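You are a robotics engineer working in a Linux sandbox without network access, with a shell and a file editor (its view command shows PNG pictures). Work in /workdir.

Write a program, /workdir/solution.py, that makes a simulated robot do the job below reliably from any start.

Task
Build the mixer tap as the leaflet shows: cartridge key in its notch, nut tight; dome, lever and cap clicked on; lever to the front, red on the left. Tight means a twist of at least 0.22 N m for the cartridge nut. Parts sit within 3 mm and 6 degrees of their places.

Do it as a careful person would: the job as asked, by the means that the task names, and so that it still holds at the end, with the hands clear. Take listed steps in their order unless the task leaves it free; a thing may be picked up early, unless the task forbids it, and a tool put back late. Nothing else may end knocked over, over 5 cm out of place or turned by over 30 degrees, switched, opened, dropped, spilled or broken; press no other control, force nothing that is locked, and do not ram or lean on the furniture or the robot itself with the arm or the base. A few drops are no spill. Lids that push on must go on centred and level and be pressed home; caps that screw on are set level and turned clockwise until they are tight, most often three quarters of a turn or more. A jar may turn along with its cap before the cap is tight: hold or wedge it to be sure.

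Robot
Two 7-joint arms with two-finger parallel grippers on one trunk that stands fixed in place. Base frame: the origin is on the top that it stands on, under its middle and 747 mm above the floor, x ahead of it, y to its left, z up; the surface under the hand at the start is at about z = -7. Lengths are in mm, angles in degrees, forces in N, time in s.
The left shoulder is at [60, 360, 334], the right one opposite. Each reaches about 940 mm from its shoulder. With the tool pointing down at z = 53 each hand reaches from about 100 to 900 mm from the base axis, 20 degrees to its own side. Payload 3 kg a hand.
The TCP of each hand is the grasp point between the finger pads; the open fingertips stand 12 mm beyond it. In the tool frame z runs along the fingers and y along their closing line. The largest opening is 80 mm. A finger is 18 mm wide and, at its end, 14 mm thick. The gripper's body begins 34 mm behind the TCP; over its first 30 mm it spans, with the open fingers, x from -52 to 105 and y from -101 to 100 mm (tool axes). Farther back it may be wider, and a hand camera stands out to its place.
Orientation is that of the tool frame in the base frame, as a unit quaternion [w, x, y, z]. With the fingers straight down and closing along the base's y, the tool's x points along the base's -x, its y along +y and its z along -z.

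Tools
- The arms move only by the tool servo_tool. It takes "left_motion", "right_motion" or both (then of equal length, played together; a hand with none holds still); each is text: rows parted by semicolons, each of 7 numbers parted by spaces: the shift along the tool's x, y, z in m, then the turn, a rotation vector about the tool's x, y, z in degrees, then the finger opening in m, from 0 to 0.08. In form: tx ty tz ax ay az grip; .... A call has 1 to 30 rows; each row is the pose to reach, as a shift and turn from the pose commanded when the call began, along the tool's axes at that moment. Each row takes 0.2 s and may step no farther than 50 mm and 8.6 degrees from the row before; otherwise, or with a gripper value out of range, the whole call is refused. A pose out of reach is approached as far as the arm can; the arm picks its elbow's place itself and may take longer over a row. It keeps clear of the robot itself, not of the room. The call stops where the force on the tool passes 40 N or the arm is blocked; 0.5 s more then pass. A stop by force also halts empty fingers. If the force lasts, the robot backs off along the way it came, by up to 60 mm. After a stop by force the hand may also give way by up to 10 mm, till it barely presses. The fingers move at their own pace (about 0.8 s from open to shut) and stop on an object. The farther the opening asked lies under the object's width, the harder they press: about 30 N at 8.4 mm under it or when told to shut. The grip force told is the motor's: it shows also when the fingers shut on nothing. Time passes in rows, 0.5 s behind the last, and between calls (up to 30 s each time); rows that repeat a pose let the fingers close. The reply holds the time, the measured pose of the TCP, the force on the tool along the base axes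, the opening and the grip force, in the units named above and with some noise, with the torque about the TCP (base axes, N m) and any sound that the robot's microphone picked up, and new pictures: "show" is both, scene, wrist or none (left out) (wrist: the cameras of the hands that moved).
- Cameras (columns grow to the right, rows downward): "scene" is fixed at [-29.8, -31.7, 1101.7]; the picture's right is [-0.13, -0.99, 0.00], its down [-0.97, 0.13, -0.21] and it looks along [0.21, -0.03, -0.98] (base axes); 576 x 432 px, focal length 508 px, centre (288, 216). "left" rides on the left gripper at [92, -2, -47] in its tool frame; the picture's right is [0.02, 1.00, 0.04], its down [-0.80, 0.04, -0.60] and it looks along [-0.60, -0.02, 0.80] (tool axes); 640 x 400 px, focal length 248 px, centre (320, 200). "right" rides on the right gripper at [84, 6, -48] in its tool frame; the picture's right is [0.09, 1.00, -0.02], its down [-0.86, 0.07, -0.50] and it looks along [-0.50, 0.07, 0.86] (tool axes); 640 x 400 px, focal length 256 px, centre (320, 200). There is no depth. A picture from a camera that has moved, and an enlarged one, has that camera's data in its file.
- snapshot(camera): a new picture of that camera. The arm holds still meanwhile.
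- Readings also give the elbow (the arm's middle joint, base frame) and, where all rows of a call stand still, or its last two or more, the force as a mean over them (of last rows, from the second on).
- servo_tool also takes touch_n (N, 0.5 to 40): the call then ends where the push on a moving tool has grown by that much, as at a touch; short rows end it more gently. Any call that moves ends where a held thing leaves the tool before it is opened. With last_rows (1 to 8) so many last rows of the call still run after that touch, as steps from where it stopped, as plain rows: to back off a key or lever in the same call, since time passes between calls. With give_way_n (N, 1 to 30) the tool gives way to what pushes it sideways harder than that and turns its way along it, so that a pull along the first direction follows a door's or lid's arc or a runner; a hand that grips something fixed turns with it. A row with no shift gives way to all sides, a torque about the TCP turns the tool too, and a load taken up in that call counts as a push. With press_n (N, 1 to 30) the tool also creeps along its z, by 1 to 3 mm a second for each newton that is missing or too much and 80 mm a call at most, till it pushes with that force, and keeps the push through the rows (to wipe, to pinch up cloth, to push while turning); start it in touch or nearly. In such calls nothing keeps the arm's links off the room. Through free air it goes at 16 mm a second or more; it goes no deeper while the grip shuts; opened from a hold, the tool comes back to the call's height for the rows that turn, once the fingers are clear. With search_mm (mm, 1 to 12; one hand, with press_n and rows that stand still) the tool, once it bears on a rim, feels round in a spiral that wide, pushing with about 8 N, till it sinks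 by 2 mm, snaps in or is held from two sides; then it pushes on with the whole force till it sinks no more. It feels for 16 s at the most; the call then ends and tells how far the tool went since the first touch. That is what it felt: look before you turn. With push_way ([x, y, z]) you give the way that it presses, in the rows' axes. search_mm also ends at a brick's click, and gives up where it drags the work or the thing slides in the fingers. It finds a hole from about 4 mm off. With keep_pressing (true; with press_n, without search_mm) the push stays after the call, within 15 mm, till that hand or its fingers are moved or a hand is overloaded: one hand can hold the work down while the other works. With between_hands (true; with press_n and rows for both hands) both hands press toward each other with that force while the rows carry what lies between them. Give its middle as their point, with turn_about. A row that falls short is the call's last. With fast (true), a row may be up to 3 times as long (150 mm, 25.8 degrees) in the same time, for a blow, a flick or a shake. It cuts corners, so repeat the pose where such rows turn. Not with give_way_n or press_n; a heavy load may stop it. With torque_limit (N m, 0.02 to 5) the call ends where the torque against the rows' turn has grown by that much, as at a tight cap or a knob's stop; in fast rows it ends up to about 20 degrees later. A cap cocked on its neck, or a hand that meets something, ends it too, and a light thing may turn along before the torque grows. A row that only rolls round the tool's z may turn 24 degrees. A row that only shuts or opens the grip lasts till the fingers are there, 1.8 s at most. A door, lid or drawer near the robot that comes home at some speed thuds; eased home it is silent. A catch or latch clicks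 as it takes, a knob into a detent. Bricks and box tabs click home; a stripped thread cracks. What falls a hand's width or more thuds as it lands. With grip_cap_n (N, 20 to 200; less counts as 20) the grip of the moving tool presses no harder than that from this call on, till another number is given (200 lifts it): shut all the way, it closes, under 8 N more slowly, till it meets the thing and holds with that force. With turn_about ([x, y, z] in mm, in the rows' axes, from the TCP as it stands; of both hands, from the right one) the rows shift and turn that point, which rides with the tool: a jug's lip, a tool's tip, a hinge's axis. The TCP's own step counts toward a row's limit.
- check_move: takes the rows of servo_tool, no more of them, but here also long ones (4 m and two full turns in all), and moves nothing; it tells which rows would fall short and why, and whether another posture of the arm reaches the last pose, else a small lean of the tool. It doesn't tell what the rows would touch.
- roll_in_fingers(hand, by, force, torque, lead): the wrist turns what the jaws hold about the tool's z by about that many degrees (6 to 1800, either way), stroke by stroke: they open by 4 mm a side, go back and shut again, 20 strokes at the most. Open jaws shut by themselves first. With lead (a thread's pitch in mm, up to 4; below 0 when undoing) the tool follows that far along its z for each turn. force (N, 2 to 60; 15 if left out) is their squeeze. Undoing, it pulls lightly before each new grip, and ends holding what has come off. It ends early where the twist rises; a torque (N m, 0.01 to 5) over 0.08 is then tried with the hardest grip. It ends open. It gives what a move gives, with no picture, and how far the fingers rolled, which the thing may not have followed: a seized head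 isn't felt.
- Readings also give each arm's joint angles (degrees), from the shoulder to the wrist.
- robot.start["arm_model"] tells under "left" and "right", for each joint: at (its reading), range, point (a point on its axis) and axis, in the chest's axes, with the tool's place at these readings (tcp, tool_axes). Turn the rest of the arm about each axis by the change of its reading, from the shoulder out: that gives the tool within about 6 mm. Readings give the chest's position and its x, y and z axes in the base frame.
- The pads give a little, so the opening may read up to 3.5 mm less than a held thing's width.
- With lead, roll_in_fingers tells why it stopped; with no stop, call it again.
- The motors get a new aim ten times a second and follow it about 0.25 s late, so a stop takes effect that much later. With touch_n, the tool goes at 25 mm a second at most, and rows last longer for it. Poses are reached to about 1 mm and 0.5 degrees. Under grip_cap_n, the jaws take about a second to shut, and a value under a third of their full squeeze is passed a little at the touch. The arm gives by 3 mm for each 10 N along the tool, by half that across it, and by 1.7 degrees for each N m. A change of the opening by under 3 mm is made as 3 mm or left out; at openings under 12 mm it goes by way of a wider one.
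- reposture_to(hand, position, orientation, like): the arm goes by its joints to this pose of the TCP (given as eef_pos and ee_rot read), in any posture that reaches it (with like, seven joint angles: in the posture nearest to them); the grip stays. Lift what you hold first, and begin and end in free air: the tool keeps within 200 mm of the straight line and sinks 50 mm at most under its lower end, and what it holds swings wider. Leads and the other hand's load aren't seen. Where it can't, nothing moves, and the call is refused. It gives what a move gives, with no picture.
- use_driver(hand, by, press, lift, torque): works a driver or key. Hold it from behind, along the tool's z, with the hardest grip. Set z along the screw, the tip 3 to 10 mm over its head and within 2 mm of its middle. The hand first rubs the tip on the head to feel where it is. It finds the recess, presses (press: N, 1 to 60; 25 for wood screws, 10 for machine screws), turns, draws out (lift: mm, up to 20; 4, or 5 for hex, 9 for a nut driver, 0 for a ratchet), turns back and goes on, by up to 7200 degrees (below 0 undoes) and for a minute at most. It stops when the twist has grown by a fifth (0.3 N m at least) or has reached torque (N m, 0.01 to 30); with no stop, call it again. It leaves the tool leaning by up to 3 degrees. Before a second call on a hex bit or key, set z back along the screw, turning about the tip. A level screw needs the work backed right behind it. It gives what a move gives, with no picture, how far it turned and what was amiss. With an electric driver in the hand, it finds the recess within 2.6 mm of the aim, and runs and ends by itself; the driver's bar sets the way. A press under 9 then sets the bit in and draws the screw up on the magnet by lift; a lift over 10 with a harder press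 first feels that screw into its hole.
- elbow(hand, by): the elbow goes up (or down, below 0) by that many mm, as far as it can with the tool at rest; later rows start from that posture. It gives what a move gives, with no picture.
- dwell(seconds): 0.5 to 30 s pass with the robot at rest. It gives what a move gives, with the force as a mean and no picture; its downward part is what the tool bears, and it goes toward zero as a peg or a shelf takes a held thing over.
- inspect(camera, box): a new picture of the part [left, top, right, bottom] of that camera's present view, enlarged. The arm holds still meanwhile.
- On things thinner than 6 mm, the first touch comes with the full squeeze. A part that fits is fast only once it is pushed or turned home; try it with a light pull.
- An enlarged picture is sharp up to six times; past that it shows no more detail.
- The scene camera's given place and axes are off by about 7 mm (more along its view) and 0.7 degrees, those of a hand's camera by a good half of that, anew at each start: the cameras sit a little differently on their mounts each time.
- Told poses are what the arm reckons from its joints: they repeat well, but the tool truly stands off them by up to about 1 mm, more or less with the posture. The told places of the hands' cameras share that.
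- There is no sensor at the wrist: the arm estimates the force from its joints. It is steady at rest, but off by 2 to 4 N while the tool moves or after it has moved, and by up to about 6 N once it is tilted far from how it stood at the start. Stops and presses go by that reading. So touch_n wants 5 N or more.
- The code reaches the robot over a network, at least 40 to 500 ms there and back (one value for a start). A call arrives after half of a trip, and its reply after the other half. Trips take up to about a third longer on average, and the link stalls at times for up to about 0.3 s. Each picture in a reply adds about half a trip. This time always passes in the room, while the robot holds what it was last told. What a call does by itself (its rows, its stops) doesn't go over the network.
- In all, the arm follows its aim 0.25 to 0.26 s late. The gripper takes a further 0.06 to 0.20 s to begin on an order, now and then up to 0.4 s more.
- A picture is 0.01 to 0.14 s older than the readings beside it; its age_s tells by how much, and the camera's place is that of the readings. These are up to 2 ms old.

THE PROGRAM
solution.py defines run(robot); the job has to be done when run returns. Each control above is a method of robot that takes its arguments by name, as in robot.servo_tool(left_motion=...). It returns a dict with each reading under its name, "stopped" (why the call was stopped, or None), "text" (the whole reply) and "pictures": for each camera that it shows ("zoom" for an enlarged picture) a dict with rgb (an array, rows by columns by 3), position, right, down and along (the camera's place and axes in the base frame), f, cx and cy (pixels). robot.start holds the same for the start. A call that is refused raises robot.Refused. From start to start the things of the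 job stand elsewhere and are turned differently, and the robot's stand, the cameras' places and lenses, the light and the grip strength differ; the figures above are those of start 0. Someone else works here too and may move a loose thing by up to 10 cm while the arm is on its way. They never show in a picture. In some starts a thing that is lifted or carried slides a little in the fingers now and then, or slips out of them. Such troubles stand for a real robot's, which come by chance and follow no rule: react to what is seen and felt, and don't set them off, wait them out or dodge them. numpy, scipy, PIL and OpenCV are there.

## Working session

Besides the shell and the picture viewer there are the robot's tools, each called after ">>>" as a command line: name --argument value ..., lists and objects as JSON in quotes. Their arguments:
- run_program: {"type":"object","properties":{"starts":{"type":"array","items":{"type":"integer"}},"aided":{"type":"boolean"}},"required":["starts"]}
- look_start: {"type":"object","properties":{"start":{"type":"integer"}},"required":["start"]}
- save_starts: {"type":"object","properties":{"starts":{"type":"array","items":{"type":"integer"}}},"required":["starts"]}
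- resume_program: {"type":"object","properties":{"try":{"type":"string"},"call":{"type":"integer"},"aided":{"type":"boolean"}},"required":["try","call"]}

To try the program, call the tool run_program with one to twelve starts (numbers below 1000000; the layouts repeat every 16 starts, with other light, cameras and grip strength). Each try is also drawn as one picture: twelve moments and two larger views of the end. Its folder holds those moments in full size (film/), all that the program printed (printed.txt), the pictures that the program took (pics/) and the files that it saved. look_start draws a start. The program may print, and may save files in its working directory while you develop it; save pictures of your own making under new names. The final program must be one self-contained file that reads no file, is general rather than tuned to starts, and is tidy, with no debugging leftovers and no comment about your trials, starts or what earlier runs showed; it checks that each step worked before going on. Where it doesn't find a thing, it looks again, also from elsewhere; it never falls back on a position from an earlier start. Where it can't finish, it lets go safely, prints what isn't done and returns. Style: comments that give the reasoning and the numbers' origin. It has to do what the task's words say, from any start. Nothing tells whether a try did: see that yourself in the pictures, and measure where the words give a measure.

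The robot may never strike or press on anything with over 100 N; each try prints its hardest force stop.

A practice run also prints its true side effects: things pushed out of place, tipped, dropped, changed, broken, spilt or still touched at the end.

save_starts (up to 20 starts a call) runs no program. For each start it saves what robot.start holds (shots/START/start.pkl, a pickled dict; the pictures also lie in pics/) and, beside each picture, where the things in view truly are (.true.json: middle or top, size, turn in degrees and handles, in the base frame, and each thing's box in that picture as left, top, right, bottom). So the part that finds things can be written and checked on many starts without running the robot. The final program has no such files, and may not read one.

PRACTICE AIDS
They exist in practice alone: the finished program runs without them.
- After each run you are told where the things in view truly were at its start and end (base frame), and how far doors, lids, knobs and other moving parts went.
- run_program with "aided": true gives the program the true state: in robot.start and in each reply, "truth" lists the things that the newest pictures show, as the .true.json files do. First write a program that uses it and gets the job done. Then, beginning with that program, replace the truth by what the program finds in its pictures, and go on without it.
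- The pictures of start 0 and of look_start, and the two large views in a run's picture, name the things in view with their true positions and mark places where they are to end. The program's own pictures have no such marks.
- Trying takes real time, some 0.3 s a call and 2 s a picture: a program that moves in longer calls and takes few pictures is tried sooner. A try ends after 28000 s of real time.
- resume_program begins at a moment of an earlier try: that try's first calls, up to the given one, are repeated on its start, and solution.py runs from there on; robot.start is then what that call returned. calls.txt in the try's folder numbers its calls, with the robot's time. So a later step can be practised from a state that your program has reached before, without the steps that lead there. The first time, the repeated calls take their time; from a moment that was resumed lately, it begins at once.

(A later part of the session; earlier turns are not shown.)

```bash
cd /workdir && cat src/1_head.py && awk 'length>100{print FILENAME":"FNR": "$0}' src/*.py | sed 's#src/##; s#_[a-z]*.py##'; cat dev/sub.py
```

```text
"""Builds the mixer tap of the leaflet with a two-armed robot.

Each hand first calibrates its camera on its own finger pads. The table is then surveyed from
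above, and the nine parts are fitted in the leaflet's order. Every part is measured by matching
a model of its edges to close pictures: before the grip, in the hand, and again in its seat.

Lengths are in mm, angles in degrees, forces in N. Poses are 4 x 4 matrices in the base frame.
"""
import contextlib
import functools
import itertools
import re
from dataclasses import dataclass, field, replace

import cv2
import numpy as np
from scipy.ndimage import maximum_filter1d
from scipy.spatial import cKDTree
from scipy.spatial.transform import Rotation


# --------------------------------------------------------------------------------------------
# Poses
# --------------------------------------------------------------------------------------------

def shift(x=0.0, y=0.0, z=0.0):
    pose = np.eye(4)
    pose[:3, 3] = x, y, z
    return pose


def turn(x=0.0, y=0.0, z=0.0):
    """The turn by a rotation vector."""
    pose = np.eye(4)
    pose[:3, :3] = cv2.Rodrigues(np.radians([float(x), float(y), float(z)]))[0]
    return pose


def placed(pose, position):
    """The same orientation at another position."""
    pose = pose.copy()
    pose[:3, 3] = position
    return pose


def raised(pose, by):
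    return shift(z=by) @ pose


def inverse(pose):
    return np.linalg.inv(pose)


def apply(pose, points):
    return np.asarray(points, float) @ pose[:3, :3].T + pose[:3, 3]


def rotation_vector(pose):
    return Rotation.from_matrix(pose[:3, :3]).as_rotvec(degrees=True)


def unit(vectors):
    return vectors / (np.linalg.norm(vectors, axis=-1, keepdims=True) + 1e-12)


def heading(vector):
    return float(np.degrees(np.arctan2(vector[1], vector[0])))


def wrap(angle):
    return (angle + 180.0) % 360.0 - 180.0


def lean(pose):
    """The angle between a pose's z axis and the vertical."""
    return float(np.degrees(np.arccos(np.clip(pose[2, 2], -1.0, 1.0))))


def gap(a, b):
    """The distance between two poses as seen from above."""
    return float(np.linalg.norm(a[:2, 3] - b[:2, 3]))


class Trouble(Exception):
    """A step didn't work out; it may be tried again."""


2:37:     rests: dict = field(default_factory=dict)      # by the rolls about x at which it can lie: x's dip
2:49:         marks=[('white', np.r_[between((-38, 64, 0), (38, 64, 0)), between((-38, -64, 0), (38, -64, 0))])]),
2:72:         marks=[('grey', between((40, 0, -14), (72, 0, -1))), ('grey', between((78, 0, 2), (110, 0, 10))),
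2:131:         marks=[('reddish', around(4.5, 0.0, 12, -85, 85)), ('bluish', around(4.5, 0.0, 12, 95, 265))],
3:136:             'white': lambda: other * ramp(np.hypot(red, blue), 0.22, 0.12) * ramp(light, 0.55, 0.85),
3:325:             weights = trust / (1 + (offsets / max(0.4 * reach / size, 0.7)) ** 2) * (size / 0.4) ** 2
4:13:         self.xy = (self.corner + cell * np.indices(self.shape).transpose(1, 2, 0)).astype(np.float32)
4:38:         return cv2.getStructuringElement(cv2.MORPH_ELLIPSE, (2 * round(radius / self.cell) + 1,) * 2)
4:52:     directions = grain(*slopes_of(FINE.plan(view, view.image, z)), 1.4 if model.kind == 'spout' else 0.8)
4:173:     return np.any([COARSE.plan(view, view.painted(name) * view.clear, z) > 0.5 for view in views], axis=0)
4:235:     covered, board = ~shown_as(views, 'green', table), opened(board_cells(views, table), COARSE.disc(60))
4:271:         return apply(self.pose, (more, 0, -model.height / 3)), max(model.radius, model.height * 0.75) + more + margin
5:42:         rows.append(' '.join(f'{value:.5f}' for value in (*step[:3, 3] / 1000, *last, opening / 1000)))
5:263:         return self.view_of(self.enlarge(np.clip(middle - size / 2, 0, self.frame - size).round(), size))
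6:19:     return 40 * strain ** 2 + 120 * ramp(strain, 0.95, 1.1) + ROOM_COST[terrain.room(pose, fingers, arm.hand)]
6:194:             taken = any(gap(thing.pose, other.pose) < share * (thing.model.radius + other.model.radius)
6:229:             found.append((max(merit + 0.05, LYING), other if other.roll and merit > LYING else thing))
6:255:             yield Way(2 * effort(arm, pose, fingers, terrain, 0) + abs(tilt) + height / 3, arm, [pose])
6:282:         rough = {scale: fit(scale, self.body.pose, (4, 4, 6)) for scale in np.arange(0.9, 1.07, 0.015)}
6:314:         screens = [Terrain([other.heights() for other in self.things() if other is not thing], FREE)]
6:315:         model, core = (self.model(thing.kind, screens=screens, round_only=only) for only in (False, True))
6:325:                 yield fit(posed((*position[:2], self.table + model.height), yaw), [0], (8, 8, 0.5), 1)
7:204:         frame = np.eye(4) if step.frame is None else placed(step.frame, self.scale * step.frame[:3, 3])
7:234:         for arm, (toll, grips) in itertools.product(self.arms, self.grips_for(step, thing, fingers, fine)):
7:252:                               key=lambda other: end_costs[other] + 0.01 * abs(twists[other] - twist))
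7:253:                     yield Plan(cost + end_costs[end], arm, [*poses, raised(ends[end], over), ends[end]],
7:282:             if not self.locate(arm.look(*thing.ball(20 if step.kind in self.suspect else 8)), thing):
7:350:         for x, y, yaw in itertools.product(range(250, 500, 40), range(-440, 441, 40), range(0, 360, 45)):
7:356:                 cost += 0.03 * (gap(arm.pose, end) + abs(y) + abs(arm.twist(end) - arm.twist(arm.pose)))
7:358:                     cost -= 30 * np.cos(np.radians(heading((pose - end)[:3, 3]) - arm.bearing(end[:3, 3])))
7:474:         theirs = np.vstack([giver.hand, finger_points(giver.width), finger_points(giver.width + PLAY)])
7:475:         in_the_way = cKDTree(np.vstack([apply(given.grip @ shift(z=-z), theirs) for z in (0, 30, 60)]
7:482:                 if toll < 26 and roll < 135 and stretch > 218 and (clear := room(arm.hand, grip)) > 8:
7:517:             if self.lower(started, 10 + more) and self.lower(short, step.push + more, short == step.short):
7:582:                 fits.append((*match([view], core, far, (6, 6, 4), (4, 4, 4, 5, 5, 0), 1.5, 8), view))
7:653:         for arm, (toll, grips) in itertools.product(self.arms, self.grips_for(step, thing, fingers)):
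7:656:                 cost = toll + effort(arm, pose, fingers, terrain, HOVER) + 0.02 * gap(arm.pose, pose)
def sub(p,a,b):
    import glob
    p=glob.glob('/workdir/src/'+p+'*')[0] if not p.startswith('dev/') else '/workdir/'+p
    s=open(p).read();assert s.count(a)==1,(p,a[:80],s.count(a));open(p,'w').write(s.replace(a,b))
```

```bash
cd /workdir && sed -n '1,/^def agreement/p' src/3_vision.py
```

```text
# --------------------------------------------------------------------------------------------
# Pictures, and matching shapes to them
# --------------------------------------------------------------------------------------------

SEEN = 0.5  # the share of a shape's edges that has to be found; chance gives 0.2 to 0.4


def ramp(value, low, high):
    return np.clip((value - low) / (high - low), 0.0, 1.0)


def sample(image, pixels):
    """An image's values between its pixels; zero outside of it."""
    flat = pixels.reshape(-1, 2).astype(np.float32)
    table = np.resize(flat, (-(-len(flat) // 512), 512, 2))  # remap wants short rows
    values = cv2.remap(image, table, None, cv2.INTER_LINEAR).reshape(table.size // 2, -1)
    return values[:len(flat)].reshape(*pixels.shape[:-1], values.shape[1])


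def slopes_of(image):
    return [cv2.Sobel(image, -1, *order, scale=1 / 8) for order in ((1, 0), (0, 1))]


def chroma(rgb):
    """Red and blue against green, as logarithms: shade and exposure hardly change them."""
    return np.log((rgb[..., ::2] + 8.0) / (rgb[..., 1:2] + 8.0))


class View:
    """A picture from a hand's camera, with the poses of the camera and of the fingers."""

    def __init__(self, rgb, focal, centre, camera, tool, opening, palette):
        self.image = cv2.GaussianBlur(rgb.astype(np.float32), (0, 0), 0.9)
        self.size = np.array(rgb.shape[1::-1])
        self.focal, self.centre = focal, np.array(centre) - 0.5
        self.camera, self.eye = camera, camera[:3, 3]
        self.tool, self.opening, self.palette = tool, opening, palette
        self.slopes = slopes_of(self.image)
        self.kept = {}

    def grain(self, blur):
        if blur not in self.kept:
            self.kept[blur] = grain(*self.slopes, blur)
        return self.kept[blur]

    def painted(self, name):
        """How well each pixel has that colour, from 0 to 1."""
        if name not in self.kept:
            self.kept[name] = (255 * self.palette.rate(name, self.image)).astype(np.uint8)
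        return self.kept[name] / np.float32(255)

    def moved(self, motion):
        """Takes the view into another frame."""
        self.camera, self.tool = motion @ self.camera, motion @ self.tool
        self.eye = self.camera[:3, 3]
        return self

    def project(self, points):
        local = (points - self.eye) @ self.camera[:3, :3]
        return self.centre + self.focal * local[..., :2] / np.maximum(local[..., 2:], 1.0)

    def pixel_size(self, point):
        return max((point - self.eye) @ self.camera[:3, 2], 1.0) / self.focal

    def on_level(self, points, z):
        """Where the lines of sight through these points meet a level plane."""
        rays = points - self.eye
        return self.eye + rays * (z - self.eye[2]) / rays[..., 2:]

    def trace(self, points, tangents):
        """The pixels of points on edges, and the normals of the edges there."""
        pixels = self.project(points)
        along = unit(self.project(points + 0.01 * tangents) - pixels)
        return pixels, along[..., ::-1] * (1, -1)

    def covers(self, points):
        pixels = self.project(points)
        return np.all((pixels > 3) & (pixels < self.size - 4), axis=-1)

    def shows(self, points):
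        """Which points lie in the picture and not behind a finger."""
        inside = self.covers(points)
        local, eye = apply(inverse(self.tool), points), apply(inverse(self.tool), self.eye)
        for x in (-9.5, -5.0, 0.0, 5.0, 9.5):
            part = (x - eye[0]) / (local[..., :1] - eye[0] + 1e-9)
            crossing = eye + part * (local - eye)
            y, z = abs(crossing[..., 1]) - self.opening / 2, crossing[..., 2]
            slant = np.clip(-0.65 * (z + 6), 0, 12)  # above the pad the finger bends outward
            finger = np.where(z > -6.3, (y > -1) & (y < 15), (y > 6.5) & (y < 17 + slant))
            inside &= ~(finger & (z < TIP + 1) & (part[..., 0] > 0) & (part[..., 0] < 1.01))
        return inside

    def clear(self):
        """The pixels that look past the fingers."""
        pixels = np.mgrid[1.5:self.size[0]:4, 1.5:self.size[1]:4].T
        rays = np.dstack([(pixels - self.centre) / self.focal, np.ones(pixels.shape[:2])])
        return cv2.resize(self.shows(apply(self.camera, 500 * rays)).astype(np.float32), self.size)

    def colour(self, name, points):
        """How well the colours at these points fit a name, from 0 to 1."""
        return self.palette.rate(name, sample(self.image, self.project(points)))


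class Palette:
    """Names for colours under one camera's cast."""

    def __init__(self, view):
        """Takes white from the fingers' light sides, and the top's green from the bulk of it."""
        sides = np.array([(9, side * (view.opening / 2 + 12), z)
                          for side in (1, -1) for z in range(-4, 8)])
        white = sample(view.image, view.project(apply(view.tool, sides)))
        self.white = np.median(chroma(white), axis=0)
        top = np.mgrid[150:450:10, -400:400:10, 0:1].reshape(3, -1).T
        top = sample(view.image, view.project(top[view.shows(top)]))
        self.green = np.median(chroma(top), axis=0) - self.white
        self.brightness = np.median(top[:, 1])

    def rate(self, name, rgb):
        """How well colours fit a name, from 0 to 1."""
        tint = chroma(rgb) - self.white
        red, blue = np.moveaxis(tint, -1, 0)
        # The top's green deepens in shadows. No part is green, save where chrome mirrors it.
        depth = np.clip(tint @ self.green / (self.green @ self.green), 0.9, 2.0)
        off = np.linalg.norm(tint - depth[..., None] * self.green, axis=-1) / depth
        other = ramp(off / np.linalg.norm(self.green), 0.3, 0.6)
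        light = rgb[..., 1] / self.brightness
        warm = ramp(red - blue, 0.12, 0.3) * ramp(red + blue, 0.3, 0.1)  # brass, copper, wood
        return {
            'green': lambda: 1 - other,
            'other': lambda: other,
            'warm': lambda: warm,
            'ground': lambda: np.maximum(1 - other, warm),
            'lit': lambda: np.maximum(1 - other, warm) * ramp(light, 0.5, 0.8),
            'grey': lambda: other * ramp(np.hypot(red, blue), 0.32, 0.2),
            'white': lambda: other * ramp(np.hypot(red, blue), 0.22, 0.12) * ramp(light, 0.55, 0.85),
            'red': lambda: ramp(red, 0.08, 0.3) * ramp(red + blue, 0.03, 0.2),
            'blue': lambda: ramp(blue, 0.03, 0.15) * ramp(red, 0.1, -0.05),
            # Glare leaves little of a colour, but it still tells the redder from the bluer.
            'reddish': lambda: 0.5 + 0.5 * np.tanh((red - blue) / 0.1),
            'bluish': lambda: 0.5 - 0.5 * np.tanh((red - blue) / 0.1),
        }[name]()


def grain(slope_x, slope_y, blur, floor=2.5):
    """The direction of the edges at each pixel as (cos, sin) of twice its angle, so that light
    to dark and dark to light count alike. Slopes under the floor are taken for noise."""
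    xx, yy, xy = (np.einsum('ijk,ijk->ij', a, b) for a, b in
                  ((slope_x, slope_x), (slope_y, slope_y), (slope_x, slope_y)))
    power = xx + yy
    # Dividing by the strongest slope nearby keeps strong edges as narrow as weak ones.
    norm = cv2.dilate(power, np.ones((5, 5), np.uint8)) + np.float32(3 * floor ** 2)
    field_ = np.dstack([(xx - yy) / norm, 2 * xy / norm])
    return cv2.GaussianBlur(field_, (0, 0), blur) * np.float32(np.hypot(1.0, blur / 0.8))


def doubled(normals):
    x, y = normals[..., 0], normals[..., 1]
    return np.stack([x * x - y * y, 2 * x * y], axis=-1)


def along_lines(lines, spacing):
    """Points and tangents along straight edges."""
    points, tangents = [np.zeros((0, 3))], [np.zeros((0, 3))]
    for a, b in lines:
        count = int(np.clip(np.linalg.norm(np.subtract(b, a)) / spacing, 4, 24))
        points.append(between(a, b, count))
        tangents.append(np.tile(unit(np.subtract(b, a)), (count, 1)))
    return np.vstack(points), np.vstack(tangents)


class Model:
    """A shape at the kit's scale. `screens` are what may hide it."""

    def __init__(self, kind, scale, screens=(), round_only=False, fallen=False):
        shape = SHAPES[kind]
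        if fallen:
            shape = replace(shape, **{name: getattr(shape, name) + more
                                      for name, more in shape.fallen.items()})
        self.kind, self.shape, self.scale = kind, shape, scale
        self.screens, self.round_only = screens, round_only
        self.height = scale * self.shape.height
        self.radius = scale * max(solid[1] for solid in self.shape.solids)
        self.reach = max([self.radius] + [scale * (ball[0] + r) for ball, r in self.shape.limb])

    def world(self, pose, points):
        return apply(pose, self.scale * np.asarray(points, float))

    def rims(self):
        """Points round its core, in its own frame."""
        return self.scale * np.vstack([around(outer, z) for _, outer, *ends in self.shape.solids
                                       for z in ends])

    def hull(self):
        """Points round its core, and then round its limb."""
        ball = np.r_[around(1, 0, 4), np.eye(3), -np.eye(3)]
        return np.vstack([self.rims] + [self.scale * (middle + radius * ball)
                                        for middle, radius in self.shape.limb])

    def crest(self, pose):
        """Points on what faces up. Everywhere else chrome mirrors the green of the top."""
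        up = pose[2, :3]
        points = [middle + (radius - 2) * up * (0, 1, 0) for middle, radius in self.shape.limb]
        for inner, outer, bottom, top in self.shape.solids:
            if abs(up[2]) > 0.7:
                points.append(around((inner + outer) / 2, top if up[2] > 0 else bottom))
            else:
                points += [around(outer, z, 5, heading(up) - 50, heading(up) + 50)
                           for z in (bottom + 2, top - 2)]
        return self.world(pose, np.vstack(points))

    def halo(self, pose, view):
        """Points just outside of its outline."""
        ring = around(np.hypot(self.radius, self.height / 2) + 4, 0)
        points = [apply(placed(view.camera, apply(pose, (0, 0, -self.height / 2))), ring)]
        aside = unit(np.cross(pose[:3, 0], view.eye - pose[:3, 3]))
        return np.vstack(points + [self.world(pose, middle) + side * (radius + 6) * aside
                                   for middle, radius in self.shape.limb for side in (1, -1)])

    def hides(self, pose, eye, points):
        local, eye = (apply(inverse(pose), p) / self.scale for p in (points, eye))
        steps = np.r_[0:12:1.0, 12:70:2.0]
        way = local[:, None] + unit(eye - local)[:, None] * steps[:, None]
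        radius, z = np.hypot(way[..., 0], way[..., 1]), way[..., 2]
        hidden = np.zeros(len(points), bool)
        for inner, outer, bottom, top in self.shape.solids:
            hidden |= np.any((radius > inner + 0.4 * (inner > 0)) & (radius < outer - 0.2)
                             & (z > bottom + 0.1) & (z < top - 0.5), axis=1)
        return hidden

    def visible(self, view, pose, points):
        seen = view.shows(points) & ~self.hides(pose, view.eye, points)
        for screen in self.screens:
            seen &= ~screen.hides(view.eye, points)
        return seen

    def straight_edges(self, view, pose):
        """Points and tangents, in the shape's frame, of its lines and of its rods' outlines."""
        eye = apply(inverse(pose), view.eye) / self.scale
        lines = [] if self.round_only else list(self.shape.lines)
        for a, b, radius in self.shape.rods:
            if not (self.round_only and a[0]):
                aside = radius * unit(np.cross(np.subtract(b, a), eye - a))
                lines += [(a + aside, b + aside), (a - aside, b - aside)]
        return along_lines(lines, 1.5)

    def edges(self, view, pose):
        """Points and tangents of the edges that this view shows."""
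        points, tangents = ([part] for part in self.straight_edges(view, pose))
        for radius, z, *x in self.shape.circles:
            points.append(apply(shift(*x), around(radius, z, 60)))
            tangents.append(around(1.0, 0.0, 60, 90, 450))
        points = self.world(pose, np.vstack(points))
        seen = self.visible(view, pose, points)
        return points[seen], np.vstack(tangents)[seen] @ pose[:3, :3].T

    def colour_fit(self, view, pose, patches):
        """How well the patches that show have their colours; None if none shows."""
        rates = []
        for name, points in patches:
            points = self.world(pose, points)
            seen = self.visible(view, pose, points)
            if seen.any():
                rates.append(view.colour(name, points[seen]).mean())
        return float(np.prod(0.2 + 0.8 * np.array(rates))) if rates else None


class Pads:
    """The two finger pads as a model, with the tool frame for its own."""

    @staticmethod
    def edges(view, pose):
        out = np.array([0, view.opening / 2, 0])
        points, tangents = along_lines(mirrored(*[(a + out, b + out) for a, b in PAD_EDGES]), 0.6)
        points = apply(pose, points)
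        seen = view.covers(points)
        return points[seen], tangents[seen] @ pose[:3, :3].T


def nearest_edges(view, pixels, normals, reach):
    """For each pixel, the offset along its normal to the likeliest edge, and if there is one."""
    offsets = np.linspace(-reach - 1, reach + 1, 2 * int(np.ceil(2 * reach)) + 5)
    way = pixels[:, None] + offsets[:, None] * normals[:, None]
    slope_x, slope_y = (sample(slope, way) for slope in view.slopes)
    nx, ny = normals[:, None, :1], normals[:, None, 1:]
    across = np.linalg.norm(slope_x * nx + slope_y * ny, axis=-1)
    along = np.linalg.norm(slope_x * ny - slope_y * nx, axis=-1)[:, 1:-1]
    before, here, after = across[:, :-2], across[:, 1:-1], across[:, 2:]
    peaks = (here > before) & (here >= after) & (here > 2.5) & (here > 2 * along)
    merit = peaks * np.sqrt(np.minimum(here, 16)) * np.exp(-(offsets[1:-1] / reach) ** 2)
    best = np.arange(len(pixels)), merit.argmax(axis=1)
    bend = np.minimum(before[best] - 2 * here[best] + after[best], -1e-6)
    finer = np.clip(0.5 * (before[best] - after[best]) / bend, -1, 1) * (offsets[1] - offsets[0])
    return offsets[1:-1][best[1]] + finer, peaks[best] * ramp(here[best], 2.0, 6.0)


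def refine(views, model, pose, slack, reaches=(1.4, 0.9, 0.5, 0.35, 0.35), anchor=None,
           axes=np.eye(3)):
    """Moves a model's edges onto the pictures' edges by robust least squares.

    `slack` is how far the pose may be off the anchor, along and about the given axes.
    Returns the pose and the share of the model's edges that were found in place.
    """
    anchor = pose if anchor is None else anchor
    hold = 1 / np.maximum(slack, 1e-3) ** 2
    share = 0.0
    for reach in reaches:
        off = np.r_[(pose - anchor)[:3, 3] @ axes, rotation_vector(pose @ inverse(anchor)) @ axes]
        matrix, vector = np.diag(hold), -hold * off
        found, count = 0.0, 0
        for view in views:
            points, tangents = model.edges(view, pose)
            if not len(points):
                continue
            size = view.pixel_size(pose[:3, 3])
            pixels, normals = view.trace(points, tangents)
            offsets, trust = nearest_edges(view, pixels, normals, max(reach / size, 1.5))
            motions = [axis + 0 * points for axis in axes.T]
            motions += [np.radians(np.cross(axis, points - pose[:3, 3])) for axis in axes.T]
            slopes = np.stack([np.sum((view.project(points + 0.01 * m) - pixels) * normals, 1)
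                               for m in motions], axis=1) * 100
            # Neighbouring points err alike, so each counts as if it were good to 0.4 mm only.
            weights = trust / (1 + (offsets / max(0.4 * reach / size, 0.7)) ** 2) * (size / 0.4) ** 2
            matrix += slopes.T @ (slopes * weights[:, None])
            vector += slopes.T @ (offsets * weights)
            found += np.sum(trust * (abs(offsets) < max(0.25 / size, 0.8)))
            count += len(points)
        step = axes @ np.linalg.solve(matrix, vector).reshape(2, 3).T
        pose = placed(turn(*step[:, 1]) @ pose, pose[:3, 3] + step[:, 0])
        share = found / max(count, 40)
    return pose, share


def agreement(view, points, tangents, shifts, tolerance):
```

```bash
cd /workdir && ls && ls bak && wc -l src/*.py && cat dev/build.py && awk 'length>100{print FILENAME":"FNR": "$0}' src/*.py
```

```text
bak
dev
pics
runs
shots
solution.py
src
start0
src_029
src_032
src_034
src_036
src_039
src_040
src_041
src_043
src_056
src_059
src_a
    87 src/1_head.py
   141 src/2_shapes.py
   384 src/3_vision.py
   356 src/4_survey.py
   292 src/5_arm.py
   349 src/6_bench.py
   682 src/7_job.py
  2291 total
import glob,sys
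src=''.join(open(f).read() for f in sorted(glob.glob('/workdir/src/*.py'))).rstrip()+'\n'
open('/workdir/dev/sol.py','w').write(src)
extra=''.join('\n\n'+open(f'/workdir/dev/{n}.py').read() for n in sys.argv[1:])
open('/workdir/solution.py','w').write(src+extra)
src/2_shapes.py:37:     rests: dict = field(default_factory=dict)      # by the rolls about x at which it can lie: x's dip
src/2_shapes.py:49:         marks=[('white', np.r_[between((-38, 64, 0), (38, 64, 0)), between((-38, -64, 0), (38, -64, 0))])]),
src/2_shapes.py:72:         marks=[('grey', between((40, 0, -14), (72, 0, -1))), ('grey', between((78, 0, 2), (110, 0, 10))),
src/2_shapes.py:131:         marks=[('reddish', around(4.5, 0.0, 12, -85, 85)), ('bluish', around(4.5, 0.0, 12, 95, 265))],
src/3_vision.py:136:             'white': lambda: other * ramp(np.hypot(red, blue), 0.22, 0.12) * ramp(light, 0.55, 0.85),
src/3_vision.py:325:             weights = trust / (1 + (offsets / max(0.4 * reach / size, 0.7)) ** 2) * (size / 0.4) ** 2
src/4_survey.py:13:         self.xy = (self.corner + cell * np.indices(self.shape).transpose(1, 2, 0)).astype(np.float32)
src/4_survey.py:38:         return cv2.getStructuringElement(cv2.MORPH_ELLIPSE, (2 * round(radius / self.cell) + 1,) * 2)
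src/4_survey.py:52:     directions = grain(*slopes_of(FINE.plan(view, view.image, z)), 1.4 if model.kind == 'spout' else 0.8)
src/4_survey.py:173:     return np.any([COARSE.plan(view, view.painted(name) * view.clear, z) > 0.5 for view in views], axis=0)
src/4_survey.py:235:     covered, board = ~shown_as(views, 'green', table), opened(board_cells(views, table), COARSE.disc(60))
src/4_survey.py:271:         return apply(self.pose, (more, 0, -model.height / 3)), max(model.radius, model.height * 0.75) + more + margin
src/5_arm.py:42:         rows.append(' '.join(f'{value:.5f}' for value in (*step[:3, 3] / 1000, *last, opening / 1000)))
src/5_arm.py:263:         return self.view_of(self.enlarge(np.clip(middle - size / 2, 0, self.frame - size).round(), size))
src/6_bench.py:19:     return 40 * strain ** 2 + 120 * ramp(strain, 0.95, 1.1) + ROOM_COST[terrain.room(pose, fingers, arm.hand)]
src/6_bench.py:194:             taken = any(gap(thing.pose, other.pose) < share * (thing.model.radius + other.model.radius)
src/6_bench.py:229:             found.append((max(merit + 0.05, LYING), other if other.roll and merit > LYING else thing))
src/6_bench.py:255:             yield Way(2 * effort(arm, pose, fingers, terrain, 0) + abs(tilt) + height / 3, arm, [pose])
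src/6_bench.py:282:         rough = {scale: fit(scale, self.body.pose, (4, 4, 6)) for scale in np.arange(0.9, 1.07, 0.015)}
src/6_bench.py:314:         screens = [Terrain([other.heights() for other in self.things() if other is not thing], FREE)]
src/6_bench.py:315:         model, core = (self.model(thing.kind, screens=screens, round_only=only) for only in (False, True))
src/6_bench.py:325:                 yield fit(posed((*position[:2], self.table + model.height), yaw), [0], (8, 8, 0.5), 1)
src/7_job.py:204:         frame = np.eye(4) if step.frame is None else placed(step.frame, self.scale * step.frame[:3, 3])
src/7_job.py:234:         for arm, (toll, grips) in itertools.product(self.arms, self.grips_for(step, thing, fingers, fine)):
src/7_job.py:252:                               key=lambda other: end_costs[other] + 0.01 * abs(twists[other] - twist))
src/7_job.py:253:                     yield Plan(cost + end_costs[end], arm, [*poses, raised(ends[end], over), ends[end]],
src/7_job.py:282:             if not self.locate(arm.look(*thing.ball(20 if step.kind in self.suspect else 8)), thing):
src/7_job.py:350:         for x, y, yaw in itertools.product(range(250, 500, 40), range(-440, 441, 40), range(0, 360, 45)):
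src/7_job.py:356:                 cost += 0.03 * (gap(arm.pose, end) + abs(y) + abs(arm.twist(end) - arm.twist(arm.pose)))
src/7_job.py:358:                     cost -= 30 * np.cos(np.radians(heading((pose - end)[:3, 3]) - arm.bearing(end[:3, 3])))
src/7_job.py:474:         theirs = np.vstack([giver.hand, finger_points(giver.width), finger_points(giver.width + PLAY)])
src/7_job.py:475:         in_the_way = cKDTree(np.vstack([apply(given.grip @ shift(z=-z), theirs) for z in (0, 30, 60)]
src/7_job.py:482:                 if toll < 26 and roll < 135 and stretch > 218 and (clear := room(arm.hand, grip)) > 8:
src/7_job.py:517:             if self.lower(started, 10 + more) and self.lower(short, step.push + more, short == step.short):
src/7_job.py:582:                 fits.append((*match([view], core, far, (6, 6, 4), (4, 4, 4, 5, 5, 0), 1.5, 8), view))
src/7_job.py:653:         for arm, (toll, grips) in itertools.product(self.arms, self.grips_for(step, thing, fingers)):
src/7_job.py:656:                 cost = toll + effort(arm, pose, fingers, terrain, HOVER) + 0.02 * gap(arm.pose, pose)
```

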